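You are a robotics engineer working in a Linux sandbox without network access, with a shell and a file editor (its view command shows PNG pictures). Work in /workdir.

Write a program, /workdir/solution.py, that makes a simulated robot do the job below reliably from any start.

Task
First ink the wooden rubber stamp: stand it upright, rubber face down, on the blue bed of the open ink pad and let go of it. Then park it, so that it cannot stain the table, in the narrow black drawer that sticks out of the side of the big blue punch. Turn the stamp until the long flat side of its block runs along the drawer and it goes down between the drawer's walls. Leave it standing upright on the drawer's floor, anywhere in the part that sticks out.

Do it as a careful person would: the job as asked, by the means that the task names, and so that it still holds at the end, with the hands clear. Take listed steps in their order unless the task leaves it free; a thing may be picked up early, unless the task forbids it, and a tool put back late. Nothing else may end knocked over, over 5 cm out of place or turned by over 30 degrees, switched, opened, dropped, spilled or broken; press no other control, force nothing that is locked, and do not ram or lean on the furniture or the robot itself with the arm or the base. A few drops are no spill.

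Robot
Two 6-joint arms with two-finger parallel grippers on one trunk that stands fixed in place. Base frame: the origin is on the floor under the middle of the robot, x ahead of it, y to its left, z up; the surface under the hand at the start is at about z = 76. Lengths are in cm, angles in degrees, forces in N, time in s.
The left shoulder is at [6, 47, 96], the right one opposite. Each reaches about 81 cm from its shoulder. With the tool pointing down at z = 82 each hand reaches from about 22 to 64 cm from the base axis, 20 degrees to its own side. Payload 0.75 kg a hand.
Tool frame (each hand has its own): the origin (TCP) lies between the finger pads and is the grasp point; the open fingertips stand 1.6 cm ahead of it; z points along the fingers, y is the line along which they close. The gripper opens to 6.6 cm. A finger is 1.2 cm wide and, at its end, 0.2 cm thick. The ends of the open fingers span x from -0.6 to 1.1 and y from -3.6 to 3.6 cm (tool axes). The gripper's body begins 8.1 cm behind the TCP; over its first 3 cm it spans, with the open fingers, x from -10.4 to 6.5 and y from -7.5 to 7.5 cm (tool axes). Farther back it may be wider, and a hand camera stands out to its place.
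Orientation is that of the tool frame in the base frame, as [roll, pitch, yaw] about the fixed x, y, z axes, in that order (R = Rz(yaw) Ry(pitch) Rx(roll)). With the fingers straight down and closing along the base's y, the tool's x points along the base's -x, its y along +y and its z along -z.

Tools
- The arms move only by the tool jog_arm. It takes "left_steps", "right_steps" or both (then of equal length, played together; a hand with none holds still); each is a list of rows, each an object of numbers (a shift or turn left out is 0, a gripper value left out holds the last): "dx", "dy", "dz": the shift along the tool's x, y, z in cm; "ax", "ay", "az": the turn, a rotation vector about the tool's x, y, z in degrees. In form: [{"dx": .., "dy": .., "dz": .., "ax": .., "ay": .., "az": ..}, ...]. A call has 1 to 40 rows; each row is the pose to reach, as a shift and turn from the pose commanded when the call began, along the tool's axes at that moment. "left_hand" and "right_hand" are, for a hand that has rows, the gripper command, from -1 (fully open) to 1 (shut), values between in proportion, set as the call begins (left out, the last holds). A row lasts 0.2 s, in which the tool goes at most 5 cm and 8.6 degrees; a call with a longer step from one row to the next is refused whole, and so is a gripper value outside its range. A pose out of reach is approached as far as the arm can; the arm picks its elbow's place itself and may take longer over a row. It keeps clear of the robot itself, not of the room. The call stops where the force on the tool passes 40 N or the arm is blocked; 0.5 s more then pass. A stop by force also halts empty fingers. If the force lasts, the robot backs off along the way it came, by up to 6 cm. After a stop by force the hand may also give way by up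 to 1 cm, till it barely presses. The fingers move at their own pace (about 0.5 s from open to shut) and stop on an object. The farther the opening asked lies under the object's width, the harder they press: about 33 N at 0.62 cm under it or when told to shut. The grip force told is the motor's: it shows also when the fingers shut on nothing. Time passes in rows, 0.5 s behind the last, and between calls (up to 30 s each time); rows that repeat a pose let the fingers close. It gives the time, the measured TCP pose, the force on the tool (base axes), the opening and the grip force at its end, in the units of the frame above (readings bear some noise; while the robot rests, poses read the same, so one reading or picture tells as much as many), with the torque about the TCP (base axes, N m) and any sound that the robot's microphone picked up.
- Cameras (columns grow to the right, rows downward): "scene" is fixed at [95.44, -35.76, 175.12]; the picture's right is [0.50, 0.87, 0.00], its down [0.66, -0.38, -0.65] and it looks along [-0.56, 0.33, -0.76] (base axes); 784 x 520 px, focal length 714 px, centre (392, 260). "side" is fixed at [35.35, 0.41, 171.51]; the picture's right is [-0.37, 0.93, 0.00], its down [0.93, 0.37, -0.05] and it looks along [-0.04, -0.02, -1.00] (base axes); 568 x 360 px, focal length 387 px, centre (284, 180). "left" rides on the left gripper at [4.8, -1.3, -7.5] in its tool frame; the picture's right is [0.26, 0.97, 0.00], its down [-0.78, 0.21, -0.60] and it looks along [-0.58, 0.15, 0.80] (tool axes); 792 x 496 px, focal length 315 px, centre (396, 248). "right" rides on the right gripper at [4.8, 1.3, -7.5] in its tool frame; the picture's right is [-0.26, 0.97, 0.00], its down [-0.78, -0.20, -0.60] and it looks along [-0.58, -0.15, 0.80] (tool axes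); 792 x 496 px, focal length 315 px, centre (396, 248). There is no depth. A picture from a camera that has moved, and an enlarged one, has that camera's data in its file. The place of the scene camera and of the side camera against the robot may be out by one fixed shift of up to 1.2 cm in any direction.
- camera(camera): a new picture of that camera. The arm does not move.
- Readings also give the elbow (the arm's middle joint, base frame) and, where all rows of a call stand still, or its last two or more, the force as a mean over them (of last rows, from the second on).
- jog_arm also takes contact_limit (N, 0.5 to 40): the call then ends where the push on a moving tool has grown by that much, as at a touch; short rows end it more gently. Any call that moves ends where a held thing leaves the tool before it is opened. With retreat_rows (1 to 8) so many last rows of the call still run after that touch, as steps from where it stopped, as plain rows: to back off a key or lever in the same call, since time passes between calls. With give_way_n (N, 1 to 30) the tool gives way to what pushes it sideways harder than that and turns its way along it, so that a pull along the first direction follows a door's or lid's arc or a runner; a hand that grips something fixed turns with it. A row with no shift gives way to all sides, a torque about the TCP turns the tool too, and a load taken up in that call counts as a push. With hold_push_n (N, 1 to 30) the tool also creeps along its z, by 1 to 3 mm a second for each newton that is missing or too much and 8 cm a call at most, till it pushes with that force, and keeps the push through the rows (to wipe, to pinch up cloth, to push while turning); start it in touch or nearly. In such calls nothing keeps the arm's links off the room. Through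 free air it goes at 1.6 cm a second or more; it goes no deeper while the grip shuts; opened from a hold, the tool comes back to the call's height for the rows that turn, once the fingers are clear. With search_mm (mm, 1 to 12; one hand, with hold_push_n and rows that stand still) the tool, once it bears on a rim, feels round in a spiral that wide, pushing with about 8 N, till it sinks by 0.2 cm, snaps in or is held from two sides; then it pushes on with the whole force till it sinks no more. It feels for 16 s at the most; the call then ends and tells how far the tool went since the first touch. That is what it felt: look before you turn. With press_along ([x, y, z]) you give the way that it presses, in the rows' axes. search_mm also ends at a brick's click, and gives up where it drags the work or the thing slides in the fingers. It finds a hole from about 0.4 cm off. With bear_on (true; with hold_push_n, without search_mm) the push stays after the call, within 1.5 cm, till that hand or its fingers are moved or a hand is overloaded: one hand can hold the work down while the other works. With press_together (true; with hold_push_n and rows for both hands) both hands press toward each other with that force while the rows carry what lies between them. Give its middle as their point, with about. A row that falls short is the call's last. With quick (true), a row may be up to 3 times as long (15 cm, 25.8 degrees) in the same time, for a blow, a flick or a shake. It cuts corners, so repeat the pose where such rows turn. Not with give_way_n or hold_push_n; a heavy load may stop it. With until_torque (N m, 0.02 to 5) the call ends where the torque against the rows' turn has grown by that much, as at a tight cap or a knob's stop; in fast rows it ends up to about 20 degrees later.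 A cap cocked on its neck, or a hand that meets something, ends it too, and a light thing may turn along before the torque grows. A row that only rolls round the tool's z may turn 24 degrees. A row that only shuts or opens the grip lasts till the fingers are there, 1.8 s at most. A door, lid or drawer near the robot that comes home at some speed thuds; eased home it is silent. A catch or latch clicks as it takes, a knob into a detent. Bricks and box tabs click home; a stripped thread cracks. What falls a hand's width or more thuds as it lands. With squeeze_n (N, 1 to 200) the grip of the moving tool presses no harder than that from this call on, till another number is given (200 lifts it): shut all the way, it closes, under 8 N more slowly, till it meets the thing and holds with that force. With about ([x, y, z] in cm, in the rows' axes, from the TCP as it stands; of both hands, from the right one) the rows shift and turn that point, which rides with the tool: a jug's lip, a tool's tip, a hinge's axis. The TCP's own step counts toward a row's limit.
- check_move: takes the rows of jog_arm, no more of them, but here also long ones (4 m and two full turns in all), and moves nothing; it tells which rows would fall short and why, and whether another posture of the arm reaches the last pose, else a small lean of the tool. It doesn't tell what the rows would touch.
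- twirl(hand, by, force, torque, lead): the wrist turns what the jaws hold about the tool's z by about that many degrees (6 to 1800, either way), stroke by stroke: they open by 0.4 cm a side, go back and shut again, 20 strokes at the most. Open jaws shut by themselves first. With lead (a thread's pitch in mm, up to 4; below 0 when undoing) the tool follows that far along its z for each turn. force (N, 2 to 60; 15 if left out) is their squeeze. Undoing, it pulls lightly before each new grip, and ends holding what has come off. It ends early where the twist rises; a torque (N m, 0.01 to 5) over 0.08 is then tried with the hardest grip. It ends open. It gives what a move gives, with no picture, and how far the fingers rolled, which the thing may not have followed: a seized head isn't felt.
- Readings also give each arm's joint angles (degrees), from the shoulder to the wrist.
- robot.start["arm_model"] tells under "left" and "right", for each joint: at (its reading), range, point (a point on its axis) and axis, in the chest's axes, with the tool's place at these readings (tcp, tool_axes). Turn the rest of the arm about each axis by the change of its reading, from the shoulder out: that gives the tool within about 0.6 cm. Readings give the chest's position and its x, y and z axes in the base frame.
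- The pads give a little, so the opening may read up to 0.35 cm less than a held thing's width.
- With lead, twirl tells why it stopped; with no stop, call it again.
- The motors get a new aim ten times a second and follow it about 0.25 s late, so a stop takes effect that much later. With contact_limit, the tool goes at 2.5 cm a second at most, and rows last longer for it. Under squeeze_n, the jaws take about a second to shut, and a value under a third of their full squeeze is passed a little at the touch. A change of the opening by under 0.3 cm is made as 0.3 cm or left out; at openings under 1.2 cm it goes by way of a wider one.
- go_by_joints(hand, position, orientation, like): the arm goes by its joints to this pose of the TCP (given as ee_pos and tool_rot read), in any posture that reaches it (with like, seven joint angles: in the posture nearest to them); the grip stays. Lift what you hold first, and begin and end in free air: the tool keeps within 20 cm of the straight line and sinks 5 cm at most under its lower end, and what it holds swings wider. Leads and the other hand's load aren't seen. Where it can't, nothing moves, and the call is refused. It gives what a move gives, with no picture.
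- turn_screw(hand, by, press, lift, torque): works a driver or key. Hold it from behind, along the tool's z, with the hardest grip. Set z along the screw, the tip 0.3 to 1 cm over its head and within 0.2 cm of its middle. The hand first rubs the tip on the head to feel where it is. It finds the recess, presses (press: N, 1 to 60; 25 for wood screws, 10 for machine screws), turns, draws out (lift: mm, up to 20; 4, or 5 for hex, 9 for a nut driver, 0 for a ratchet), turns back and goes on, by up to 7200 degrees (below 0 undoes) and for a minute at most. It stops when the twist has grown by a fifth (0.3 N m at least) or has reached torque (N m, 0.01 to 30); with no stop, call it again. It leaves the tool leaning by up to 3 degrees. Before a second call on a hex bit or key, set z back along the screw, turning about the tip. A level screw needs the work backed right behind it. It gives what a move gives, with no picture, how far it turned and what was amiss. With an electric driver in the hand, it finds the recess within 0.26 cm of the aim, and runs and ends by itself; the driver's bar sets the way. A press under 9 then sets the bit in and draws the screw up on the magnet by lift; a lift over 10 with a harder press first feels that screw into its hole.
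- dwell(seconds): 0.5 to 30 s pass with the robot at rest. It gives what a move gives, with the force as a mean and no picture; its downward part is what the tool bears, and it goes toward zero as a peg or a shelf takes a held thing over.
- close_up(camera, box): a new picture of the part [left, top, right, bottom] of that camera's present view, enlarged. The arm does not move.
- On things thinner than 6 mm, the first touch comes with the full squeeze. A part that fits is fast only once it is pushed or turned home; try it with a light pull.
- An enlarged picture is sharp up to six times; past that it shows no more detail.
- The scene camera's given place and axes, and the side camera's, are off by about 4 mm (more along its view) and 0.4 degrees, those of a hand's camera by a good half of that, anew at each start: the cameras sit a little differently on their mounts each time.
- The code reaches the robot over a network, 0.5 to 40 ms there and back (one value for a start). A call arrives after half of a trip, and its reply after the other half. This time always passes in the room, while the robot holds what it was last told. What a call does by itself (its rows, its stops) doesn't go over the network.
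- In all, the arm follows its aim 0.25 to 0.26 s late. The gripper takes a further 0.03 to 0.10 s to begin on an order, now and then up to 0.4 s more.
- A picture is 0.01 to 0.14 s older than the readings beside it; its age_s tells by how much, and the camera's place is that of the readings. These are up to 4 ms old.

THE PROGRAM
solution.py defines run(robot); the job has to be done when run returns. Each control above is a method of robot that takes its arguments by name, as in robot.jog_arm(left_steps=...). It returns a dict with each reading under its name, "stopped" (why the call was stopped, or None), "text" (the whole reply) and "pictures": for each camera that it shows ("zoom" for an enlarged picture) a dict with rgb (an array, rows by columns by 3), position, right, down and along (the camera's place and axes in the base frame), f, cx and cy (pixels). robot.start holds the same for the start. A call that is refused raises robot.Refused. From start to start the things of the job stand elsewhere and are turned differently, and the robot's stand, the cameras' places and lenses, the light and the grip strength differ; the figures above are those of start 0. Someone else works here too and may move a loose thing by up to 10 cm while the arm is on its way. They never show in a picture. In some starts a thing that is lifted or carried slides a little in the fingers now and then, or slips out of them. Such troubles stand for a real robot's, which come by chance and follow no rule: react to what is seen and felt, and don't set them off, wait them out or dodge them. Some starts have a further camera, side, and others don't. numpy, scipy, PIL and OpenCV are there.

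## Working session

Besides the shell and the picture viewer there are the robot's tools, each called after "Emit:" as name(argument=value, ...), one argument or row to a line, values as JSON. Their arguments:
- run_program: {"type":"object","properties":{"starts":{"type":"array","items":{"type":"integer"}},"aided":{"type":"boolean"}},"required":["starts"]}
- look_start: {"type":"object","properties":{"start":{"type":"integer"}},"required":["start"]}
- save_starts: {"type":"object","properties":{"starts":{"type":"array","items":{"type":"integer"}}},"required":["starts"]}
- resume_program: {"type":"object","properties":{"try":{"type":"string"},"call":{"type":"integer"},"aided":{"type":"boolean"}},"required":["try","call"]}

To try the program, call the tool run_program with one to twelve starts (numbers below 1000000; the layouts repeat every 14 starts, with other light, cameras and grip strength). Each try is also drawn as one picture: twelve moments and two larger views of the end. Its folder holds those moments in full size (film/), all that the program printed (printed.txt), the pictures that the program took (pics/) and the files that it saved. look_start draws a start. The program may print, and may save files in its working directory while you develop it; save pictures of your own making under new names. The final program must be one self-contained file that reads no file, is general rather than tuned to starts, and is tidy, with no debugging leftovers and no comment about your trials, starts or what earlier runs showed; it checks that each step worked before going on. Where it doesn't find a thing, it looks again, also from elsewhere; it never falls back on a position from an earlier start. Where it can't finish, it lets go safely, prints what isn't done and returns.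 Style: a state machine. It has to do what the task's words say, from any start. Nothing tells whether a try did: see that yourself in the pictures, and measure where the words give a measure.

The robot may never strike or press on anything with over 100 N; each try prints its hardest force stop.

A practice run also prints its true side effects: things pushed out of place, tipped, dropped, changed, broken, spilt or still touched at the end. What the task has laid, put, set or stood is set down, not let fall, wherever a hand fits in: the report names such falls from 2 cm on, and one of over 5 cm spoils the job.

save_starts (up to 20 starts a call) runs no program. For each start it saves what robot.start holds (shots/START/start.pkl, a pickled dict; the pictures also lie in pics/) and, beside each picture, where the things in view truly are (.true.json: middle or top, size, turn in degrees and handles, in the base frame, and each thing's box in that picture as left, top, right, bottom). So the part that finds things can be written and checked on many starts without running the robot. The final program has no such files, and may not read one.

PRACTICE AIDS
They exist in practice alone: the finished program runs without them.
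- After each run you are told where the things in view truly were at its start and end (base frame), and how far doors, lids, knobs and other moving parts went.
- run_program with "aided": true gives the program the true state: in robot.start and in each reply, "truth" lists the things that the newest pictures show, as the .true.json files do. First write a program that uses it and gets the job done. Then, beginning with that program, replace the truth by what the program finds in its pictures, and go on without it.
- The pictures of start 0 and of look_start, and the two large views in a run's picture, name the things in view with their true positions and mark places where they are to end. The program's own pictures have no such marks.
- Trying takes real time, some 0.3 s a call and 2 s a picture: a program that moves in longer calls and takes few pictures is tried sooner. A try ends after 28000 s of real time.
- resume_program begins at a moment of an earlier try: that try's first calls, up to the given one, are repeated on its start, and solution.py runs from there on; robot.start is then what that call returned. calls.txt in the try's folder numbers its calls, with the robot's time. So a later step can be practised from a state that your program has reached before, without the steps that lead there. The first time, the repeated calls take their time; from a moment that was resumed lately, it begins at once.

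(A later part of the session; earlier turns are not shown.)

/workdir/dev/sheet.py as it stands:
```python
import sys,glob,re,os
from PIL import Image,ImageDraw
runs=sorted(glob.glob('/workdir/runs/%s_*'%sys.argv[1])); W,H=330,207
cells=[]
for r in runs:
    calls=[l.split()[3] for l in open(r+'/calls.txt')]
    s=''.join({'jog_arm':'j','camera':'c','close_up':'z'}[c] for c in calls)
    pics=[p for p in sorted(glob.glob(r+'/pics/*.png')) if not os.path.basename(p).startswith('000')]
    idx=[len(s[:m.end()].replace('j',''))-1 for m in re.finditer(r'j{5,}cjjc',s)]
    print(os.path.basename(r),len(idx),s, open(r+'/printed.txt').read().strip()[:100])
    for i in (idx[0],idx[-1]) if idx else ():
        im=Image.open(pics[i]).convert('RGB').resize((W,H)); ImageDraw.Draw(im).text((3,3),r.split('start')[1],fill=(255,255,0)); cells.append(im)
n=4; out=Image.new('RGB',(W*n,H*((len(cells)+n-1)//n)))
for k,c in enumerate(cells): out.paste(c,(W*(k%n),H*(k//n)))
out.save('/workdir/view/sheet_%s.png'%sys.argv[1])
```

View /workdir/view/sheet_032.png

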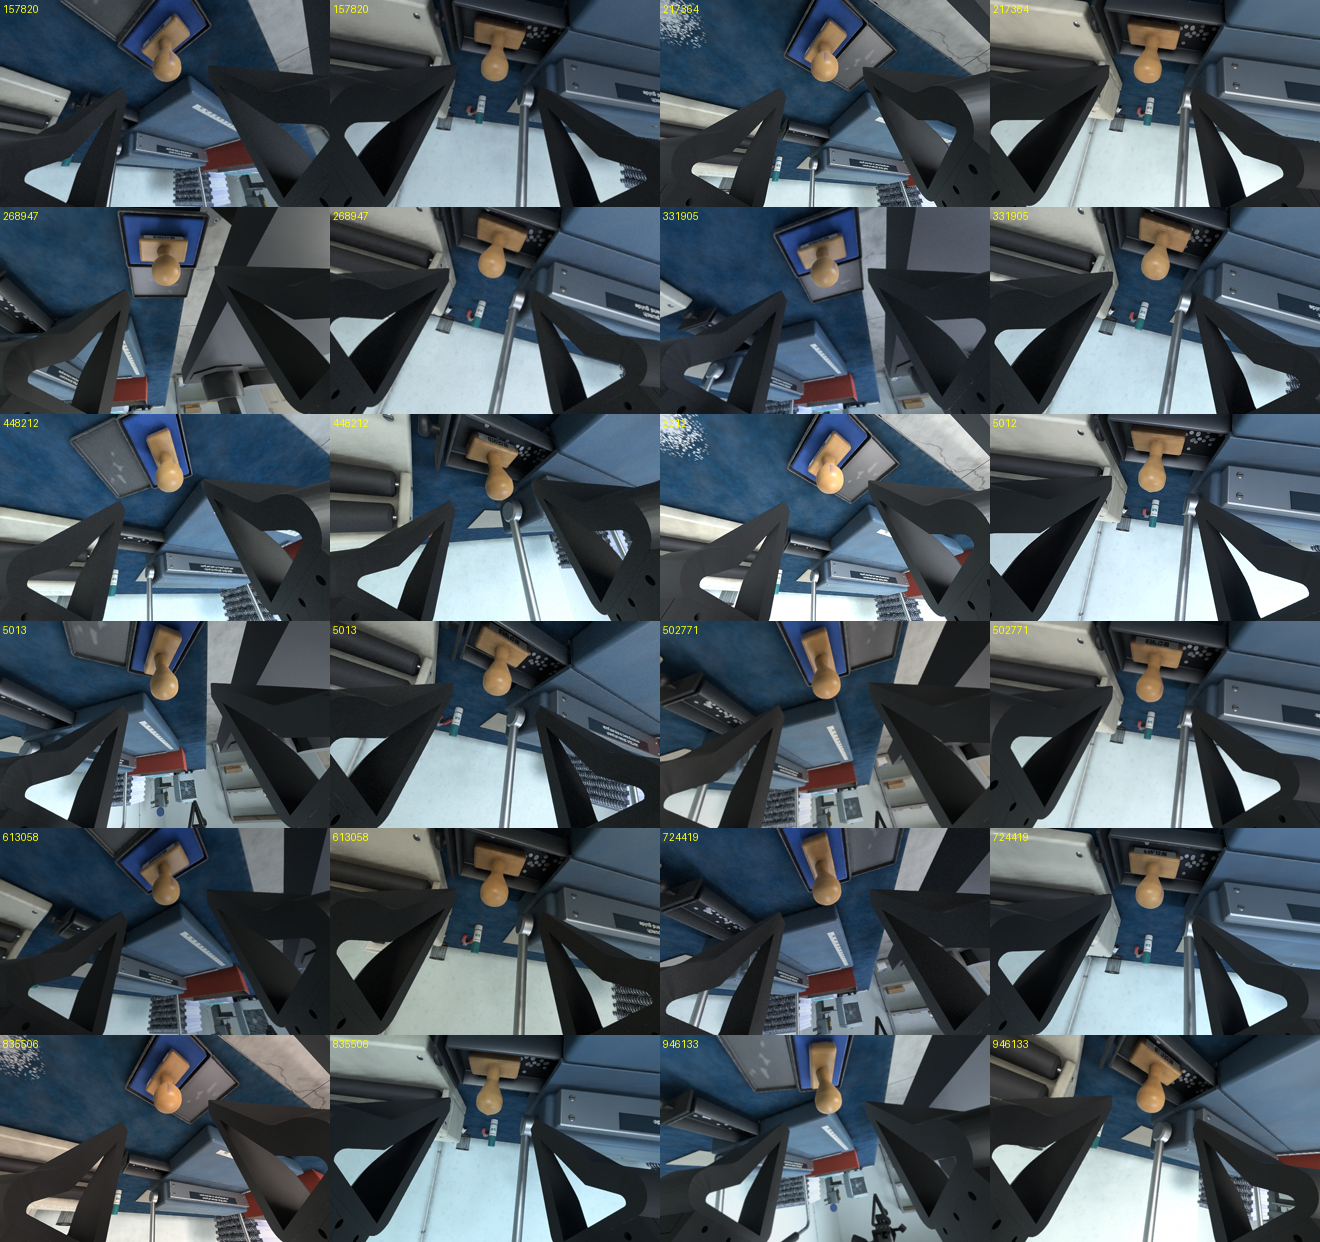

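Emit:
run_program(
  starts=[700001,700004,700005,700006,700008,700009,700010,700011,420006,420008,420010,420005],
)

```text
start 700001: the program ran to its end; ended at 94 s after 75 calls; force stops 0; side effects: none; picture: runs/033_start700001/film.png
truly, at the start (base frame, cm): rubber stamp middle [39.0, -7.0, 79.9], turned -90.0 degrees; ink pad top [27.9, 9.7, 77.4], turned -128.0 degrees; punch drawer top [54.2, 23.4, 77.8], turned -90.0 degrees; sponge middle [31.0, -22.0, 77.6]; upper rubber roller middle [62.0, -13.0, 85.1], turned to -0.0 degrees (shut 0.0, open 360.0); lower rubber roller middle [62.0, -13.0, 80.7], turned to -0.0 degrees (shut 0.0, open 360.0); ink pad middle [30.8, 7.5, 76.8], turned -128.0 degrees; chad drawer middle [54.2, 21.9, 78.2], slid to 12.0 (shut 0.0, open 12.0); punch lever middle [60.0, 36.0, 101.9], turned to -0.0 degrees (shut 0.0, open 62.0); coil punch middle [50.0, 36.0, 81.6], turned -90.0 degrees; coil roller middle [64.0, -13.0, 81.6], turned -90.0 degrees; roller switch middle [70.0, -24.0, 87.9], turned to -13.0 degrees (shut -13.0, open 13.0)
truly, at the end (base frame, cm): rubber stamp middle [54.3, 11.3, 81.7], turned -90.0 degrees; ink pad top [27.9, 9.7, 77.4], turned -128.0 degrees; punch drawer top [54.2, 23.4, 77.8], turned -90.0 degrees; punch lever middle [60.0, 36.0, 101.9], turned to -0.0 degrees (shut 0.0, open 62.0); coil punch middle [50.0, 36.0, 81.6], turned -90.0 degrees; sponge middle [31.0, -22.0, 77.6]; chad drawer middle [54.2, 21.9, 78.2], slid to 12.0 (shut 0.0, open 12.0); shoe box middle [51.3, 77.2, 81.6], turned -93.0 degrees
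truly, parts that move: upper rubber roller turns from 0 (shut) to 360 (open) degrees: -0 at the start, -0 to -0 on the way, -0 at the end; lower rubber roller turns from 0 (shut) to 360 (open) degrees: -0 at the start, -0 to -0 on the way, -0 at the end; chad drawer slides from 0 (shut) to 120 (open) mm: 120 at the start, 120 to 120 on the way, 120 at the end; punch lever turns from 0 (shut) to 62 (open) degrees: -0 at the start, -0 to -0 on the way, -0 at the end; roller switch turns from -13 (shut) to 13 (open) degrees: -13 at the start, -13 to -13 on the way, -13 at the end

start 700004: the program ran to its end; ended at 92 s after 72 calls; force stops 0; side effects: none; picture: runs/033_start700004/film.png
truly, at the start (base frame, cm): rubber stamp middle [39.0, -7.0, 79.9], turned -90.0 degrees; ink pad top [27.4, 7.0, 77.4], turned -165.0 degrees; punch drawer top [54.2, 23.4, 77.8], turned -90.0 degrees; sponge middle [31.0, -22.0, 77.6]; ink pad middle [28.4, 3.5, 76.8], turned -165.0 degrees; punch lever middle [60.0, 36.0, 101.9], turned to -0.0 degrees (shut 0.0, open 62.0); upper rubber roller middle [62.0, -13.0, 85.1], turned to -0.0 degrees (shut 0.0, open 360.0); chad drawer middle [54.2, 21.9, 78.2], slid to 12.0 (shut 0.0, open 12.0); lower rubber roller middle [62.0, -13.0, 80.7], turned to -0.0 degrees (shut 0.0, open 360.0); coil punch middle [50.0, 36.0, 81.6], turned -90.0 degrees; coil roller middle [64.0, -13.0, 81.6], turned -90.0 degrees; roller switch middle [70.0, -24.0, 87.9], turned to -13.0 degrees (shut -13.0, open 13.0)
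truly, at the end (base frame, cm): rubber stamp middle [54.2, 11.7, 81.7], turned -92.0 degrees; ink pad top [27.4, 7.0, 77.4], turned -165.0 degrees; punch drawer top [54.2, 23.4, 77.8], turned -90.0 degrees; punch lever middle [60.0, 36.0, 101.9], turned to -0.0 degrees (shut 0.0, open 62.0); coil punch middle [50.0, 36.0, 81.6], turned -90.0 degrees; sponge middle [31.0, -22.0, 77.6]; chad drawer middle [54.2, 21.9, 78.2], slid to 12.0 (shut 0.0, open 12.0); binding coil middle [51.5, 75.2, 77.8], turned -93.0 degrees; shoe box middle [51.3, 77.2, 81.6], turned -93.0 degrees; binding coil middle [51.1, 79.5, 77.8], turned -93.0 degrees
truly, parts that move: punch lever turns from 0 (shut) to 62 (open) degrees: -0 at the start, -0 to -0 on the way, -0 at the end; upper rubber roller turns from 0 (shut) to 360 (open) degrees: -0 at the start, -0 to -0 on the way, -0 at the end; chad drawer slides from 0 (shut) to 120 (open) mm: 120 at the start, 120 to 120 on the way, 120 at the end; lower rubber roller turns from 0 (shut) to 360 (open) degrees: -0 at the start, -0 to -0 on the way, -0 at the end; roller switch turns from -13 (shut) to 13 (open) degrees: -13 at the start, -13 to -13 on the way, -13 at the end

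start 700005: the program ran to its end; ended at 82 s after 71 calls; force stops 0; side effects: none; picture: runs/033_start700005/film.png
truly, at the start (base frame, cm): rubber stamp middle [44.0, -7.0, 79.9], turned -90.0 degrees; ink pad top [44.8, 10.0, 77.4], turned 109.0 degrees; punch drawer top [59.2, 23.4, 77.8], turned -90.0 degrees; sponge middle [36.0, -22.0, 77.6]; ink pad middle [41.4, 8.8, 76.8], turned 109.0 degrees; upper rubber roller middle [67.0, -13.0, 85.1], turned to -0.0 degrees (shut 0.0, open 360.0); chad drawer middle [59.2, 21.9, 78.2], slid to 12.0 (shut 0.0, open 12.0); punch lever middle [65.0, 36.0, 101.9], turned to -0.0 degrees (shut 0.0, open 62.0); lower rubber roller middle [67.0, -13.0, 80.7], turned to -0.0 degrees (shut 0.0, open 360.0); coil punch middle [55.0, 36.0, 81.6], turned -90.0 degrees; coil roller middle [69.0, -13.0, 81.6], turned -90.0 degrees; roller switch middle [75.0, -24.0, 87.9], turned to -13.0 degrees (shut -13.0, open 13.0)
truly, at the end (base frame, cm): rubber stamp middle [59.3, 11.3, 81.7], turned -90.0 degrees; ink pad top [44.8, 10.0, 77.4], turned 109.0 degrees; punch drawer top [59.2, 23.4, 77.8], turned -90.0 degrees; sponge middle [36.0, -22.0, 77.6]; coil punch middle [55.0, 36.0, 81.6], turned -90.0 degrees; punch lever middle [65.0, 36.0, 101.9], turned to -0.0 degrees (shut 0.0, open 62.0); chad drawer middle [59.2, 21.9, 78.2], slid to 12.0 (shut 0.0, open 12.0); binding coil middle [56.5, 75.2, 77.8], turned -93.0 degrees; shoe box middle [56.3, 77.2, 81.6], turned -93.0 degrees
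truly, parts that move: upper rubber roller turns from 0 (shut) to 360 (open) degrees: -0 at the start, -0 to -0 on the way, -0 at the end; chad drawer slides from 0 (shut) to 120 (open) mm: 120 at the start, 120 to 120 on the way, 120 at the end; punch lever turns from 0 (shut) to 62 (open) degrees: -0 at the start, -0 to -0 on the way, -0 at the end; lower rubber roller turns from 0 (shut) to 360 (open) degrees: -0 at the start, -0 to -0 on the way, -0 at the end; roller switch turns from -13 (shut) to 13 (open) degrees: -13 at the start, -13 to -13 on the way, -13 at the end

start 700006: the program ran to its end; ended at 92 s after 72 calls; force stops 0; side effects: none; picture: runs/033_start700006/film.png
truly, at the start (base frame, cm): rubber stamp middle [22.6, -39.6, 79.9], turned -135.0 degrees; ink pad top [29.3, -22.1, 77.4], turned 147.0 degrees; punch drawer top [54.9, -28.8, 77.8], turned -135.0 degrees; upper rubber roller middle [34.6, -60.1, 85.1], turned to -0.0 degrees (shut 0.0, open 360.0); lower rubber roller middle [34.6, -60.1, 80.7], turned to -0.0 degrees (shut 0.0, open 360.0); coil roller middle [36.1, -61.5, 81.6], turned -135.0 degrees; ink pad middle [27.3, -25.2, 76.8], turned 147.0 degrees; roller switch middle [32.5, -73.5, 87.9], turned to -13.0 degrees (shut -13.0, open 13.0); chad drawer middle [53.8, -29.9, 78.2], slid to 12.0 (shut 0.0, open 12.0)
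truly, at the end (base frame, cm): rubber stamp middle [46.7, -37.2, 81.7], turned 44.0 degrees; ink pad top [29.3, -22.1, 77.4], turned 147.0 degrees; punch drawer top [55.0, -28.8, 77.8], turned -135.0 degrees; upper rubber roller middle [34.6, -60.1, 85.1], turned to -0.0 degrees (shut 0.0, open 360.0); lower rubber roller middle [34.6, -60.1, 80.7], turned to -0.0 degrees (shut 0.0, open 360.0); coil roller middle [36.1, -61.5, 81.6], turned -135.0 degrees; roller switch middle [32.5, -73.5, 87.9], turned to -13.0 degrees (shut -13.0, open 13.0); ink pad middle [27.3, -25.1, 76.8], turned 147.0 degrees; chad drawer middle [53.9, -29.8, 78.2], slid to 11.89 (shut 0.0, open 12.0); punch lever middle [67.9, -24.0, 101.9], turned to -0.0 degrees (shut 0.0, open 62.0); glue stick middle [67.9, -59.4, 80.8], turned -135.0 degrees; coil roller cord middle [50.7, -79.1, 77.1]
truly, parts that move: upper rubber roller turns from 0 (shut) to 360 (open) degrees: -0 at the start, -0 to -0 on the way, -0 at the end; lower rubber roller turns from 0 (shut) to 360 (open) degrees: -0 at the start, -0 to -0 on the way, -0 at the end; roller switch turns from -13 (shut) to 13 (open) degrees: -13 at the start, -13 to -13 on the way, -13 at the end; chad drawer slides from 0 (shut) to 120 (open) mm: 120 at the start, 118.9 to 120 on the way, 118.9 at the end; punch lever turns from 0 (shut) to 62 (open) degrees: -0 at the start, -0 to -0 on the way, -0 at the end

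start 700008: the program ran to its end; ended at 87 s after 74 calls; force stops 0; side effects: none; picture: runs/033_start700008/film.png
truly, at the start (base frame, cm): rubber stamp middle [39.0, -7.0, 79.9], turned -90.0 degrees; ink pad top [40.0, 10.7, 77.4], turned -150.0 degrees; punch drawer top [54.2, 23.4, 77.8], turned -90.0 degrees; punch lever middle [60.0, 36.0, 101.9], turned to -0.0 degrees (shut 0.0, open 62.0); sponge middle [31.0, -22.0, 77.6]; ink pad middle [41.8, 7.6, 76.8], turned -150.0 degrees; coil punch middle [50.0, 36.0, 81.6], turned -90.0 degrees; chad drawer middle [54.2, 21.9, 78.2], slid to 12.0 (shut 0.0, open 12.0); upper rubber roller middle [62.0, -13.0, 85.1], turned to -0.0 degrees (shut 0.0, open 360.0); lower rubber roller middle [62.0, -13.0, 80.7], turned to -0.0 degrees (shut 0.0, open 360.0); coil roller middle [64.0, -13.0, 81.6], turned -90.0 degrees; roller switch middle [70.0, -24.0, 87.9], turned to -13.0 degrees (shut -13.0, open 13.0)
truly, at the end (base frame, cm): rubber stamp middle [54.4, 11.1, 81.7], turned -90.0 degrees; ink pad top [40.0, 10.7, 77.4], turned -150.0 degrees; punch drawer top [54.2, 23.4, 77.8], turned -90.0 degrees; coil punch middle [50.0, 36.0, 81.6], turned -90.0 degrees; punch lever middle [60.0, 36.0, 101.9], turned to -0.0 degrees (shut 0.0, open 62.0); sponge middle [31.0, -22.0, 77.6]; chad drawer middle [54.2, 21.9, 78.2], slid to 12.0 (shut 0.0, open 12.0)
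truly, parts that move: punch lever turns from 0 (shut) to 62 (open) degrees: -0 at the start, -0 to -0 on the way, -0 at the end; chad drawer slides from 0 (shut) to 120 (open) mm: 120 at the start, 120 to 120 on the way, 120 at the end; upper rubber roller turns from 0 (shut) to 360 (open) degrees: -0 at the start, -0 to -0 on the way, -0 at the end; lower rubber roller turns from 0 (shut) to 360 (open) degrees: -0 at the start, -0 to -0 on the way, -0 at the end; roller switch turns from -13 (shut) to 13 (open) degrees: -13 at the start, -13 to -13 on the way, -13 at the end

start 700009: the program ran to its end; ended at 99 s after 83 calls; force stops 0; side effects: none; picture: runs/033_start700009/film.png
truly, at the start (base frame, cm): rubber stamp middle [39.0, -12.0, 79.9], turned -90.0 degrees; ink pad top [31.9, -0.3, 77.4], turned 51.0 degrees; punch drawer top [54.2, 18.4, 77.8], turned -90.0 degrees; sponge middle [31.0, -27.0, 77.6]; chad drawer middle [54.2, 16.9, 78.2], slid to 12.0 (shut 0.0, open 12.0); ink pad middle [29.1, 2.0, 76.8], turned 51.0 degrees; upper rubber roller middle [62.0, -18.0, 85.1], turned to -0.0 degrees (shut 0.0, open 360.0); coil punch middle [50.0, 31.0, 81.6], turned -90.0 degrees; punch lever middle [60.0, 31.0, 101.9], turned to -0.0 degrees (shut 0.0, open 62.0); lower rubber roller middle [62.0, -18.0, 80.7], turned to -0.0 degrees (shut 0.0, open 360.0); coil roller middle [64.0, -18.0, 81.6], turned -90.0 degrees; roller switch middle [69.9, -29.0, 87.9], turned to -13.0 degrees (shut -13.0, open 13.0)
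truly, at the end (base frame, cm): rubber stamp middle [53.9, 6.1, 81.7], turned -92.0 degrees; ink pad top [31.9, -0.3, 77.4], turned 51.0 degrees; punch drawer top [54.2, 18.4, 77.8], turned -90.0 degrees; sponge middle [31.0, -27.0, 77.6]; punch lever middle [60.0, 31.0, 101.9], turned to -0.0 degrees (shut 0.0, open 62.0); coil punch middle [50.0, 31.0, 81.6], turned -90.0 degrees; chad drawer middle [54.2, 16.9, 78.2], slid to 12.0 (shut 0.0, open 12.0); upper rubber roller middle [62.0, -18.0, 85.1], turned to -0.0 degrees (shut 0.0, open 360.0)
truly, parts that move: chad drawer slides from 0 (shut) to 120 (open) mm: 120 at the start, 120 to 120 on the way, 120 at the end; upper rubber roller turns from 0 (shut) to 360 (open) degrees: -0 at the start, -0 to -0 on the way, -0 at the end; punch lever turns from 0 (shut) to 62 (open) degrees: -0 at the start, -0 to -0 on the way, -0 at the end; lower rubber roller turns from 0 (shut) to 360 (open) degrees: -0 at the start, -0 to -0 on the way, -0 at the end; roller switch turns from -13 (shut) to 13 (open) degrees: -13 at the start, -13 to -13 on the way, -13 at the end

start 700010: the program ran to its end; ended at 89 s after 74 calls; force stops 0; side effects: none; picture: runs/033_start700010/film.png
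truly, at the start (base frame, cm): rubber stamp middle [44.0, -12.0, 79.9], turned -90.0 degrees; ink pad top [47.6, 5.2, 77.4], turned 108.0 degrees; punch drawer top [59.2, 18.4, 77.8], turned -90.0 degrees; sponge middle [36.0, -27.0, 77.6]; ink pad middle [44.1, 4.1, 76.8], turned 108.0 degrees; chad drawer middle [59.2, 16.9, 78.2], slid to 12.0 (shut 0.0, open 12.0); coil punch middle [55.0, 31.0, 81.6], turned -90.0 degrees; punch lever middle [65.0, 31.0, 101.9], turned to -0.0 degrees (shut 0.0, open 62.0); upper rubber roller middle [67.0, -18.0, 85.1], turned to -0.0 degrees (shut 0.0, open 360.0); lower rubber roller middle [67.0, -18.0, 80.7], turned to -0.0 degrees (shut 0.0, open 360.0); coil roller middle [69.0, -18.0, 81.6], turned -90.0 degrees; roller switch middle [74.9, -29.0, 87.9], turned to -13.0 degrees (shut -13.0, open 13.0)
truly, at the end (base frame, cm): rubber stamp middle [59.6, 6.8, 81.7], turned -92.0 degrees; ink pad top [47.6, 5.2, 77.4], turned 108.0 degrees; punch drawer top [59.2, 18.4, 77.8], turned -90.0 degrees; sponge middle [36.0, -27.0, 77.6]; coil punch middle [55.0, 31.0, 81.6], turned -90.0 degrees; punch lever middle [65.0, 31.0, 101.9], turned to -0.0 degrees (shut 0.0, open 62.0); shoe box middle [56.3, 72.2, 81.6], turned -93.0 degrees
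truly, parts that move: chad drawer slides from 0 (shut) to 120 (open) mm: 120 at the start, 120 to 120 on the way, 120 at the end; punch lever turns from 0 (shut) to 62 (open) degrees: -0 at the start, -0 to -0 on the way, -0 at the end; upper rubber roller turns from 0 (shut) to 360 (open) degrees: -0 at the start, -0 to -0 on the way, -0 at the end; lower rubber roller turns from 0 (shut) to 360 (open) degrees: -0 at the start, -0 to -0 on the way, -0 at the end; roller switch turns from -13 (shut) to 13 (open) degrees: -13 at the start, -13 to -13 on the way, -13 at the end

start 700011: the program ran to its end; ended at 90 s after 72 calls; force stops 0; side effects: none; picture: runs/033_start700011/film.png
truly, at the start (base frame, cm): rubber stamp middle [39.0, -12.0, 79.9], turned -90.0 degrees; ink pad top [32.2, -1.3, 77.4], turned 28.0 degrees; punch drawer top [54.2, 18.4, 77.8], turned -90.0 degrees; sponge middle [31.0, -27.0, 77.6]; ink pad middle [30.5, 1.9, 76.8], turned 28.0 degrees; punch lever middle [60.0, 31.0, 101.9], turned to -0.0 degrees (shut 0.0, open 62.0); upper rubber roller middle [62.0, -18.0, 85.1], turned to -0.0 degrees (shut 0.0, open 360.0); chad drawer middle [54.2, 16.9, 78.2], slid to 12.0 (shut 0.0, open 12.0); coil punch middle [50.0, 31.0, 81.6], turned -90.0 degrees; lower rubber roller middle [62.0, -18.0, 80.7], turned to -0.0 degrees (shut 0.0, open 360.0); coil roller middle [64.0, -18.0, 81.6], turned -90.0 degrees; roller switch middle [69.9, -29.0, 87.9], turned to -13.0 degrees (shut -13.0, open 13.0)
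truly, at the end (base frame, cm): rubber stamp middle [54.5, 6.8, 81.7], turned -90.0 degrees; ink pad top [32.2, -1.3, 77.4], turned 28.0 degrees; punch drawer top [54.2, 18.4, 77.8], turned -90.0 degrees; sponge middle [31.0, -27.0, 77.6]; punch lever middle [60.0, 31.0, 101.9], turned to -0.0 degrees (shut 0.0, open 62.0); coil punch middle [50.0, 31.0, 81.6], turned -90.0 degrees; shoe box middle [51.3, 72.2, 81.6], turned -93.0 degrees; chad drawer middle [54.2, 16.9, 78.2], slid to 12.0 (shut 0.0, open 12.0); roller switch middle [69.9, -29.0, 87.9], turned to -13.0 degrees (shut -13.0, open 13.0)
truly, parts that move: punch lever turns from 0 (shut) to 62 (open) degrees: -0 at the start, -0 to -0 on the way, -0 at the end; upper rubber roller turns from 0 (shut) to 360 (open) degrees: -0 at the start, -0 to -0 on the way, -0 at the end; chad drawer slides from 0 (shut) to 120 (open) mm: 120 at the start, 120 to 120 on the way, 120 at the end; lower rubber roller turns from 0 (shut) to 360 (open) degrees: -0 at the start, -0 to -0 on the way, -0 at the end; roller switch turns from -13 (shut) to 13 (open) degrees: -13 at the start, -13 to -13 on the way, -13 at the end

start 420006: the program ran to its end; ended at 86 s after 71 calls; force stops 0; side effects: none; picture: runs/033_start420006/film.png
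truly, at the start (base frame, cm): rubber stamp middle [22.6, -39.6, 79.9], turned -135.0 degrees; ink pad top [29.3, -22.1, 77.4], turned 147.0 degrees; punch drawer top [54.9, -28.8, 77.8], turned -135.0 degrees; upper rubber roller middle [34.6, -60.1, 85.1], turned to -0.0 degrees (shut 0.0, open 360.0); lower rubber roller middle [34.6, -60.1, 80.7], turned to -0.0 degrees (shut 0.0, open 360.0); coil roller middle [36.1, -61.5, 81.6], turned -135.0 degrees; ink pad middle [27.3, -25.2, 76.8], turned 147.0 degrees; roller switch middle [32.5, -73.5, 87.9], turned to -13.0 degrees (shut -13.0, open 13.0); chad drawer middle [53.8, -29.9, 78.2], slid to 12.0 (shut 0.0, open 12.0)
truly, at the end (base frame, cm): rubber stamp middle [46.5, -37.0, 81.7], turned 45.0 degrees; ink pad top [29.3, -22.1, 77.4], turned 147.0 degrees; punch drawer top [54.9, -28.8, 77.8], turned -135.0 degrees; upper rubber roller middle [34.6, -60.1, 85.1], turned to -0.0 degrees (shut 0.0, open 360.0); lower rubber roller middle [34.6, -60.1, 80.7], turned to -0.0 degrees (shut 0.0, open 360.0); coil roller middle [36.1, -61.5, 81.6], turned -135.0 degrees; roller switch middle [32.5, -73.5, 87.9], turned to -13.0 degrees (shut -13.0, open 13.0); ink pad middle [27.3, -25.2, 76.8], turned 147.0 degrees; chad drawer middle [53.8, -29.9, 78.2], slid to 11.98 (shut 0.0, open 12.0); punch lever middle [67.9, -24.0, 101.9], turned to -0.0 degrees (shut 0.0, open 62.0); glue stick middle [67.9, -59.4, 80.8], turned -135.0 degrees; coil roller cord middle [50.7, -79.1, 77.1]
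truly, parts that move: upper rubber roller turns from 0 (shut) to 360 (open) degrees: -0 at the start, -0 to -0 on the way, -0 at the end; lower rubber roller turns from 0 (shut) to 360 (open) degrees: -0 at the start, -0 to -0 on the way, -0 at the end; roller switch turns from -13 (shut) to 13 (open) degrees: -13 at the start, -13 to -13 on the way, -13 at the end; chad drawer slides from 0 (shut) to 120 (open) mm: 120 at the start, 119.8 to 120 on the way, 119.8 at the end; punch lever turns from 0 (shut) to 62 (open) degrees: -0 at the start, -0 to -0 on the way, -0 at the end

start 420008: the program ran to its end; ended at 85 s after 75 calls; force stops 0; side effects: none; picture: runs/033_start420008/film.png
truly, at the start (base frame, cm): rubber stamp middle [39.0, -7.0, 79.9], turned -90.0 degrees; ink pad top [40.0, 10.7, 77.4], turned -150.0 degrees; punch drawer top [54.2, 23.4, 77.8], turned -90.0 degrees; punch lever middle [60.0, 36.0, 101.9], turned to -0.0 degrees (shut 0.0, open 62.0); chad drawer middle [54.2, 21.9, 78.2], slid to 12.0 (shut 0.0, open 12.0); coil punch middle [50.0, 36.0, 81.6], turned -90.0 degrees; sponge middle [31.0, -22.0, 77.6]; ink pad middle [41.8, 7.6, 76.8], turned -150.0 degrees; upper rubber roller middle [62.0, -13.0, 85.1], turned to -0.0 degrees (shut 0.0, open 360.0); lower rubber roller middle [62.0, -13.0, 80.7], turned to -0.0 degrees (shut 0.0, open 360.0); coil roller middle [64.0, -13.0, 81.6], turned -90.0 degrees; roller switch middle [70.0, -24.0, 87.9], turned to -13.0 degrees (shut -13.0, open 13.0)
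truly, at the end (base frame, cm): rubber stamp middle [54.4, 11.3, 81.7], turned -90.0 degrees; ink pad top [40.0, 10.7, 77.4], turned -150.0 degrees; punch drawer top [54.2, 23.4, 77.8], turned -90.0 degrees; punch lever middle [60.0, 36.0, 101.9], turned to -0.0 degrees (shut 0.0, open 62.0); coil punch middle [50.0, 36.0, 81.6], turned -90.0 degrees; sponge middle [31.0, -22.0, 77.6]; chad drawer middle [54.2, 21.9, 78.2], slid to 12.0 (shut 0.0, open 12.0); binding coil middle [51.5, 75.2, 77.8], turned -93.0 degrees; shoe box middle [51.3, 77.2, 81.6], turned -93.0 degrees; binding coil middle [51.1, 79.5, 77.8], turned -93.0 degrees
truly, parts that move: punch lever turns from 0 (shut) to 62 (open) degrees: -0 at the start, -0 to -0 on the way, -0 at the end; chad drawer slides from 0 (shut) to 120 (open) mm: 120 at the start, 120 to 120 on the way, 120 at the end; upper rubber roller turns from 0 (shut) to 360 (open) degrees: -0 at the start, -0 to -0 on the way, -0 at the end; lower rubber roller turns from 0 (shut) to 360 (open) degrees: -0 at the start, -0 to -0 on the way, -0 at the end; roller switch turns from -13 (shut) to 13 (open) degrees: -13 at the start, -13 to -13 on the way, -13 at the end

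start 420010: the program ran to its end; ended at 89 s after 72 calls; force stops 0; side effects: none; picture: runs/033_start420010/film.png
truly, at the start (base frame, cm): rubber stamp middle [44.0, -12.0, 79.9], turned -90.0 degrees; ink pad top [47.6, 5.2, 77.4], turned 108.0 degrees; punch drawer top [59.2, 18.4, 77.8], turned -90.0 degrees; sponge middle [36.0, -27.0, 77.6]; ink pad middle [44.1, 4.1, 76.8], turned 108.0 degrees; upper rubber roller middle [67.0, -18.0, 85.1], turned to -0.0 degrees (shut 0.0, open 360.0); lower rubber roller middle [67.0, -18.0, 80.7], turned to -0.0 degrees (shut 0.0, open 360.0); chad drawer middle [59.2, 16.9, 78.2], slid to 12.0 (shut 0.0, open 12.0); punch lever middle [65.0, 31.0, 101.9], turned to -0.0 degrees (shut 0.0, open 62.0); coil roller middle [69.0, -18.0, 81.6], turned -90.0 degrees; coil punch middle [55.0, 31.0, 81.6], turned -90.0 degrees; roller switch middle [75.0, -29.0, 87.9], turned to -13.0 degrees (shut -13.0, open 13.0)
truly, at the end (base frame, cm): rubber stamp middle [59.4, 6.6, 81.7], turned -91.0 degrees; ink pad top [47.6, 5.2, 77.4], turned 108.0 degrees; punch drawer top [59.2, 18.4, 77.8], turned -90.0 degrees; sponge middle [36.0, -27.0, 77.6]; coil punch middle [55.0, 31.0, 81.6], turned -90.0 degrees; punch lever middle [65.0, 31.0, 101.9], turned to -0.0 degrees (shut 0.0, open 62.0); shoe box middle [56.3, 72.2, 81.6], turned -93.0 degrees
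truly, parts that move: upper rubber roller turns from 0 (shut) to 360 (open) degrees: -0 at the start, -0 to -0 on the way, -0 at the end; lower rubber roller turns from 0 (shut) to 360 (open) degrees: -0 at the start, -0 to -0 on the way, -0 at the end; chad drawer slides from 0 (shut) to 120 (open) mm: 120 at the start, 120 to 120 on the way, 120 at the end; punch lever turns from 0 (shut) to 62 (open) degrees: -0 at the start, -0 to -0 on the way, -0 at the end; roller switch turns from -13 (shut) to 13 (open) degrees: -13 at the start, -13 to -13 on the way, -13 at the end

start 420005: the program ran to its end; ended at 80 s after 69 calls; force stops 0; side effects: none; picture: runs/033_start420005/film.png
truly, at the start (base frame, cm): rubber stamp middle [44.0, -7.0, 79.9], turned -90.0 degrees; ink pad top [44.8, 10.0, 77.4], turned 109.0 degrees; punch drawer top [59.2, 23.4, 77.8], turned -90.0 degrees; ink pad middle [41.4, 8.8, 76.8], turned 109.0 degrees; punch lever middle [65.0, 36.0, 101.9], turned to -0.0 degrees (shut 0.0, open 62.0); chad drawer middle [59.2, 21.9, 78.2], slid to 12.0 (shut 0.0, open 12.0); coil punch middle [55.0, 36.0, 81.6], turned -90.0 degrees
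truly, at the end (base frame, cm): rubber stamp middle [59.5, 11.3, 81.7], turned -90.0 degrees; ink pad top [44.8, 9.9, 77.4], turned 109.0 degrees; punch drawer top [59.2, 23.4, 77.8], turned -90.0 degrees; sponge middle [36.0, -22.0, 77.6]; coil punch middle [55.0, 36.0, 81.6], turned -90.0 degrees; punch lever middle [65.0, 36.0, 101.9], turned to -0.0 degrees (shut 0.0, open 62.0); chad drawer middle [59.2, 21.9, 78.2], slid to 12.0 (shut 0.0, open 12.0); shoe box middle [56.3, 77.2, 81.6], turned -93.0 degrees
truly, parts that move: punch lever turns from 0 (shut) to 62 (open) degrees: -0 at the start, -0 to -0 on the way, -0 at the end; chad drawer slides from 0 (shut) to 120 (open) mm: 120 at the start, 120 to 120 on the way, 120 at the end; upper rubber roller turns from 0 (shut) to 360 (open) degrees: -0 at the start, -0 to -0 on the way, -0 at the end; lower rubber roller turns from 0 (shut) to 360 (open) degrees: -0 at the start, -0 to -0 on the way, -0 at the end; roller switch turns from -13 (shut) to 13 (open) degrees: -13 at the start, -13 to -13 on the way, -13 at the end
```

```bash
cd /workdir/dev; python3 sheet.py 033; md5sum ../solution.py
```

```text
033_start420005 2 cjjjcjcjcjccjjjcjcjjjjjjjjjjjcjjcjjcjcjcjccjjcjcjjjjjjjjjjjjjjcjjcjcc 
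033_start420006 2 ccjjcjcjcjccjjcjjcjjjjjjjjjjjjcjjcjjcjjcjcjccjjcjcjjjjjjjjjjjjjjcjjcjcc 
033_start420008 2 cjjjcjjcjcjccjjjcjjcjjjjjjjjjjjcjjcjjcjcjjcjccjjcjcjcjjjjjjjjjjjjjjjcjjcjcc 
033_start420010 2 cjjjcjjcjcjccjjcjcjjjjjjjjjjcjjcjjjcjcjcjccjjjcjcjjjjjjjjjjjjjjjjcjjcjcc 
033_start700001 2 ccjjjcjcjjcjccjjcjcjjjjjjjjjjjjcjjcjjjcjjcjjcjcjccjjcjcjjjjjjjjjjjjjcjjcjcc 
033_start700004 2 cjjjcjjcjcjccjjjcjcjjjjjjjjjjjcjjcjjjcjcjjcjccjjcjcjjjjjjjjjjjjjjcjjcjcc 
033_start700005 2 cjjjcjjcjcjccjjjcjcjjjjjjjjjjjcjjcjjcjjcjcjccjjcjcjjjjjjjjjjjjjjcjjcjcc 
033_start700006 2 czjjcjjcjcjccjjcjjcjjjjjjjjjjjjjcjjcjjcjjcjcjccjjcjcjjjjjjjjjjjjjcjjcjcc 
033_start700008 2 ccjjjcjcjcjccjjjcjjcjjjjjjjjjjjcjjcjjcjjcjjjcjccjjcjcjjjjjjjjjjjjjjcjjcjcc 
033_start700009 2 cjjjcjcjjcjccjjcjcjcjjjjjjjjjjjcjjcjjjcjjjjcjjcjccjjcjcjjcjjcjjjjjjjjjjjjjjjcjjcjcc 
033_start700010 2 cjjjcjjcjcjccjjcjjcjjjjjjjjjjjjcjjcjjjcjjcjcjccjjjcjcjjjjjjjjjjjjjjcjjcjcc 
033_start700011 2 cjjjcjjjcjjjcjccjjcjcjjjjjjjjjjjcjjcjjjcjcjcjccjjcjcjjjjjjjjjjjjjcjjcjcc 
d181c278143a2d28d9fd2410f1d8bf1d  ../solution.py
```

View /workdir/view/sheet_033.png

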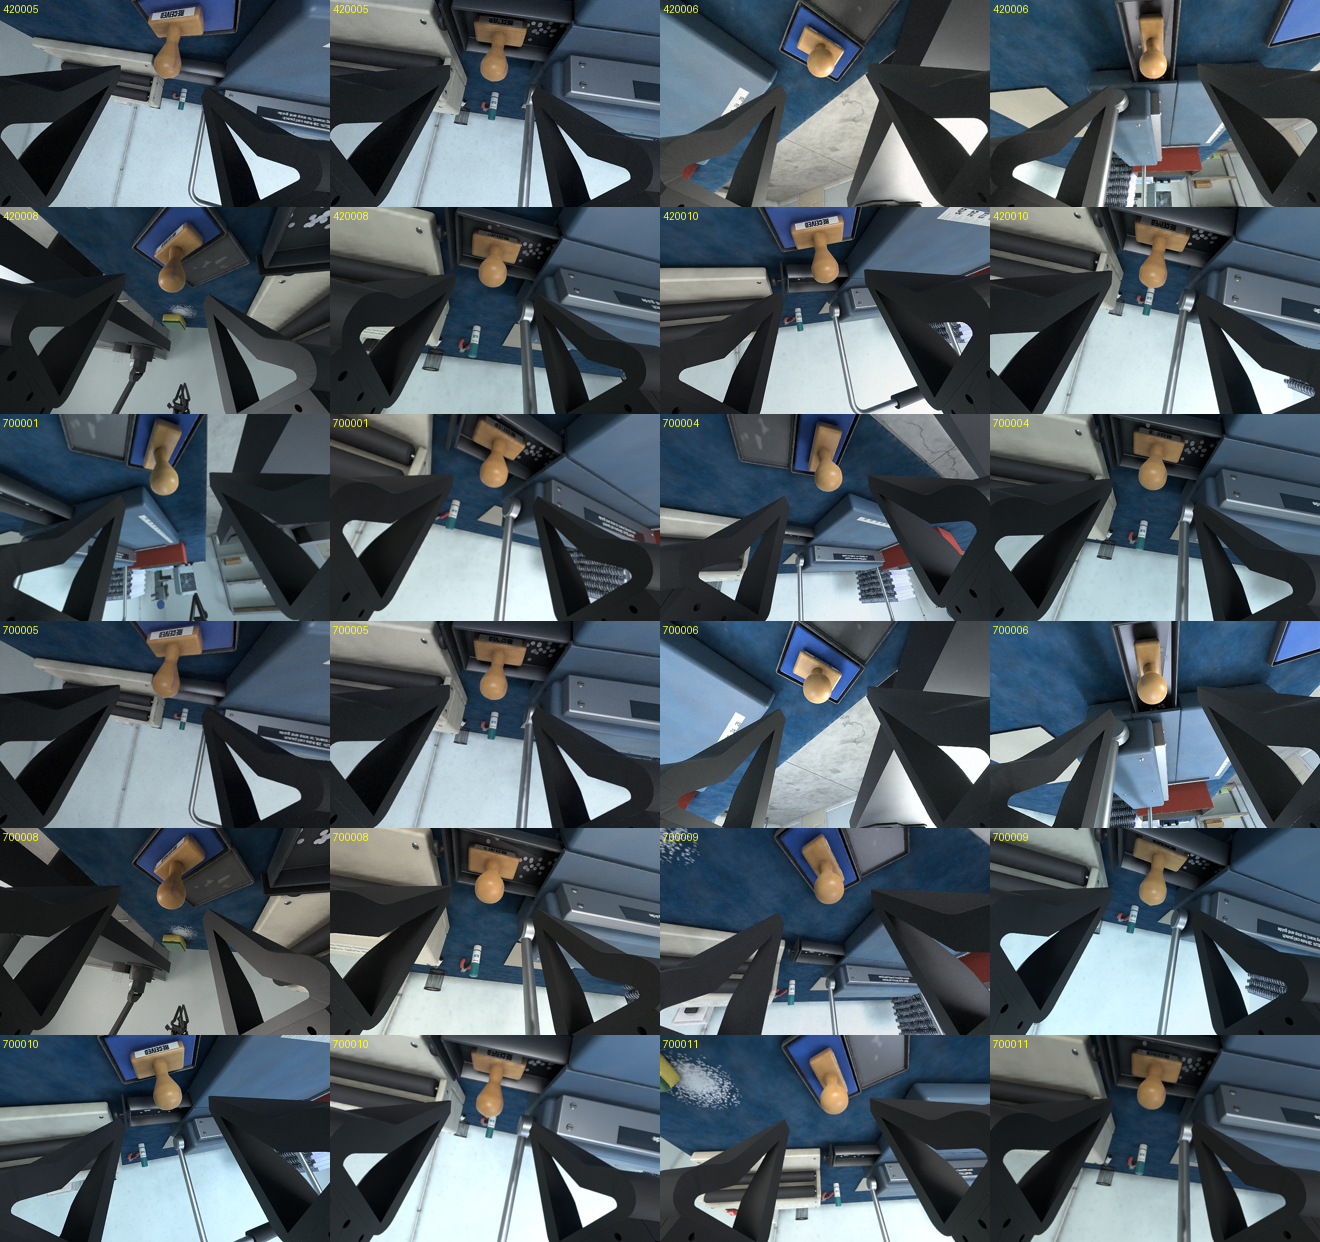

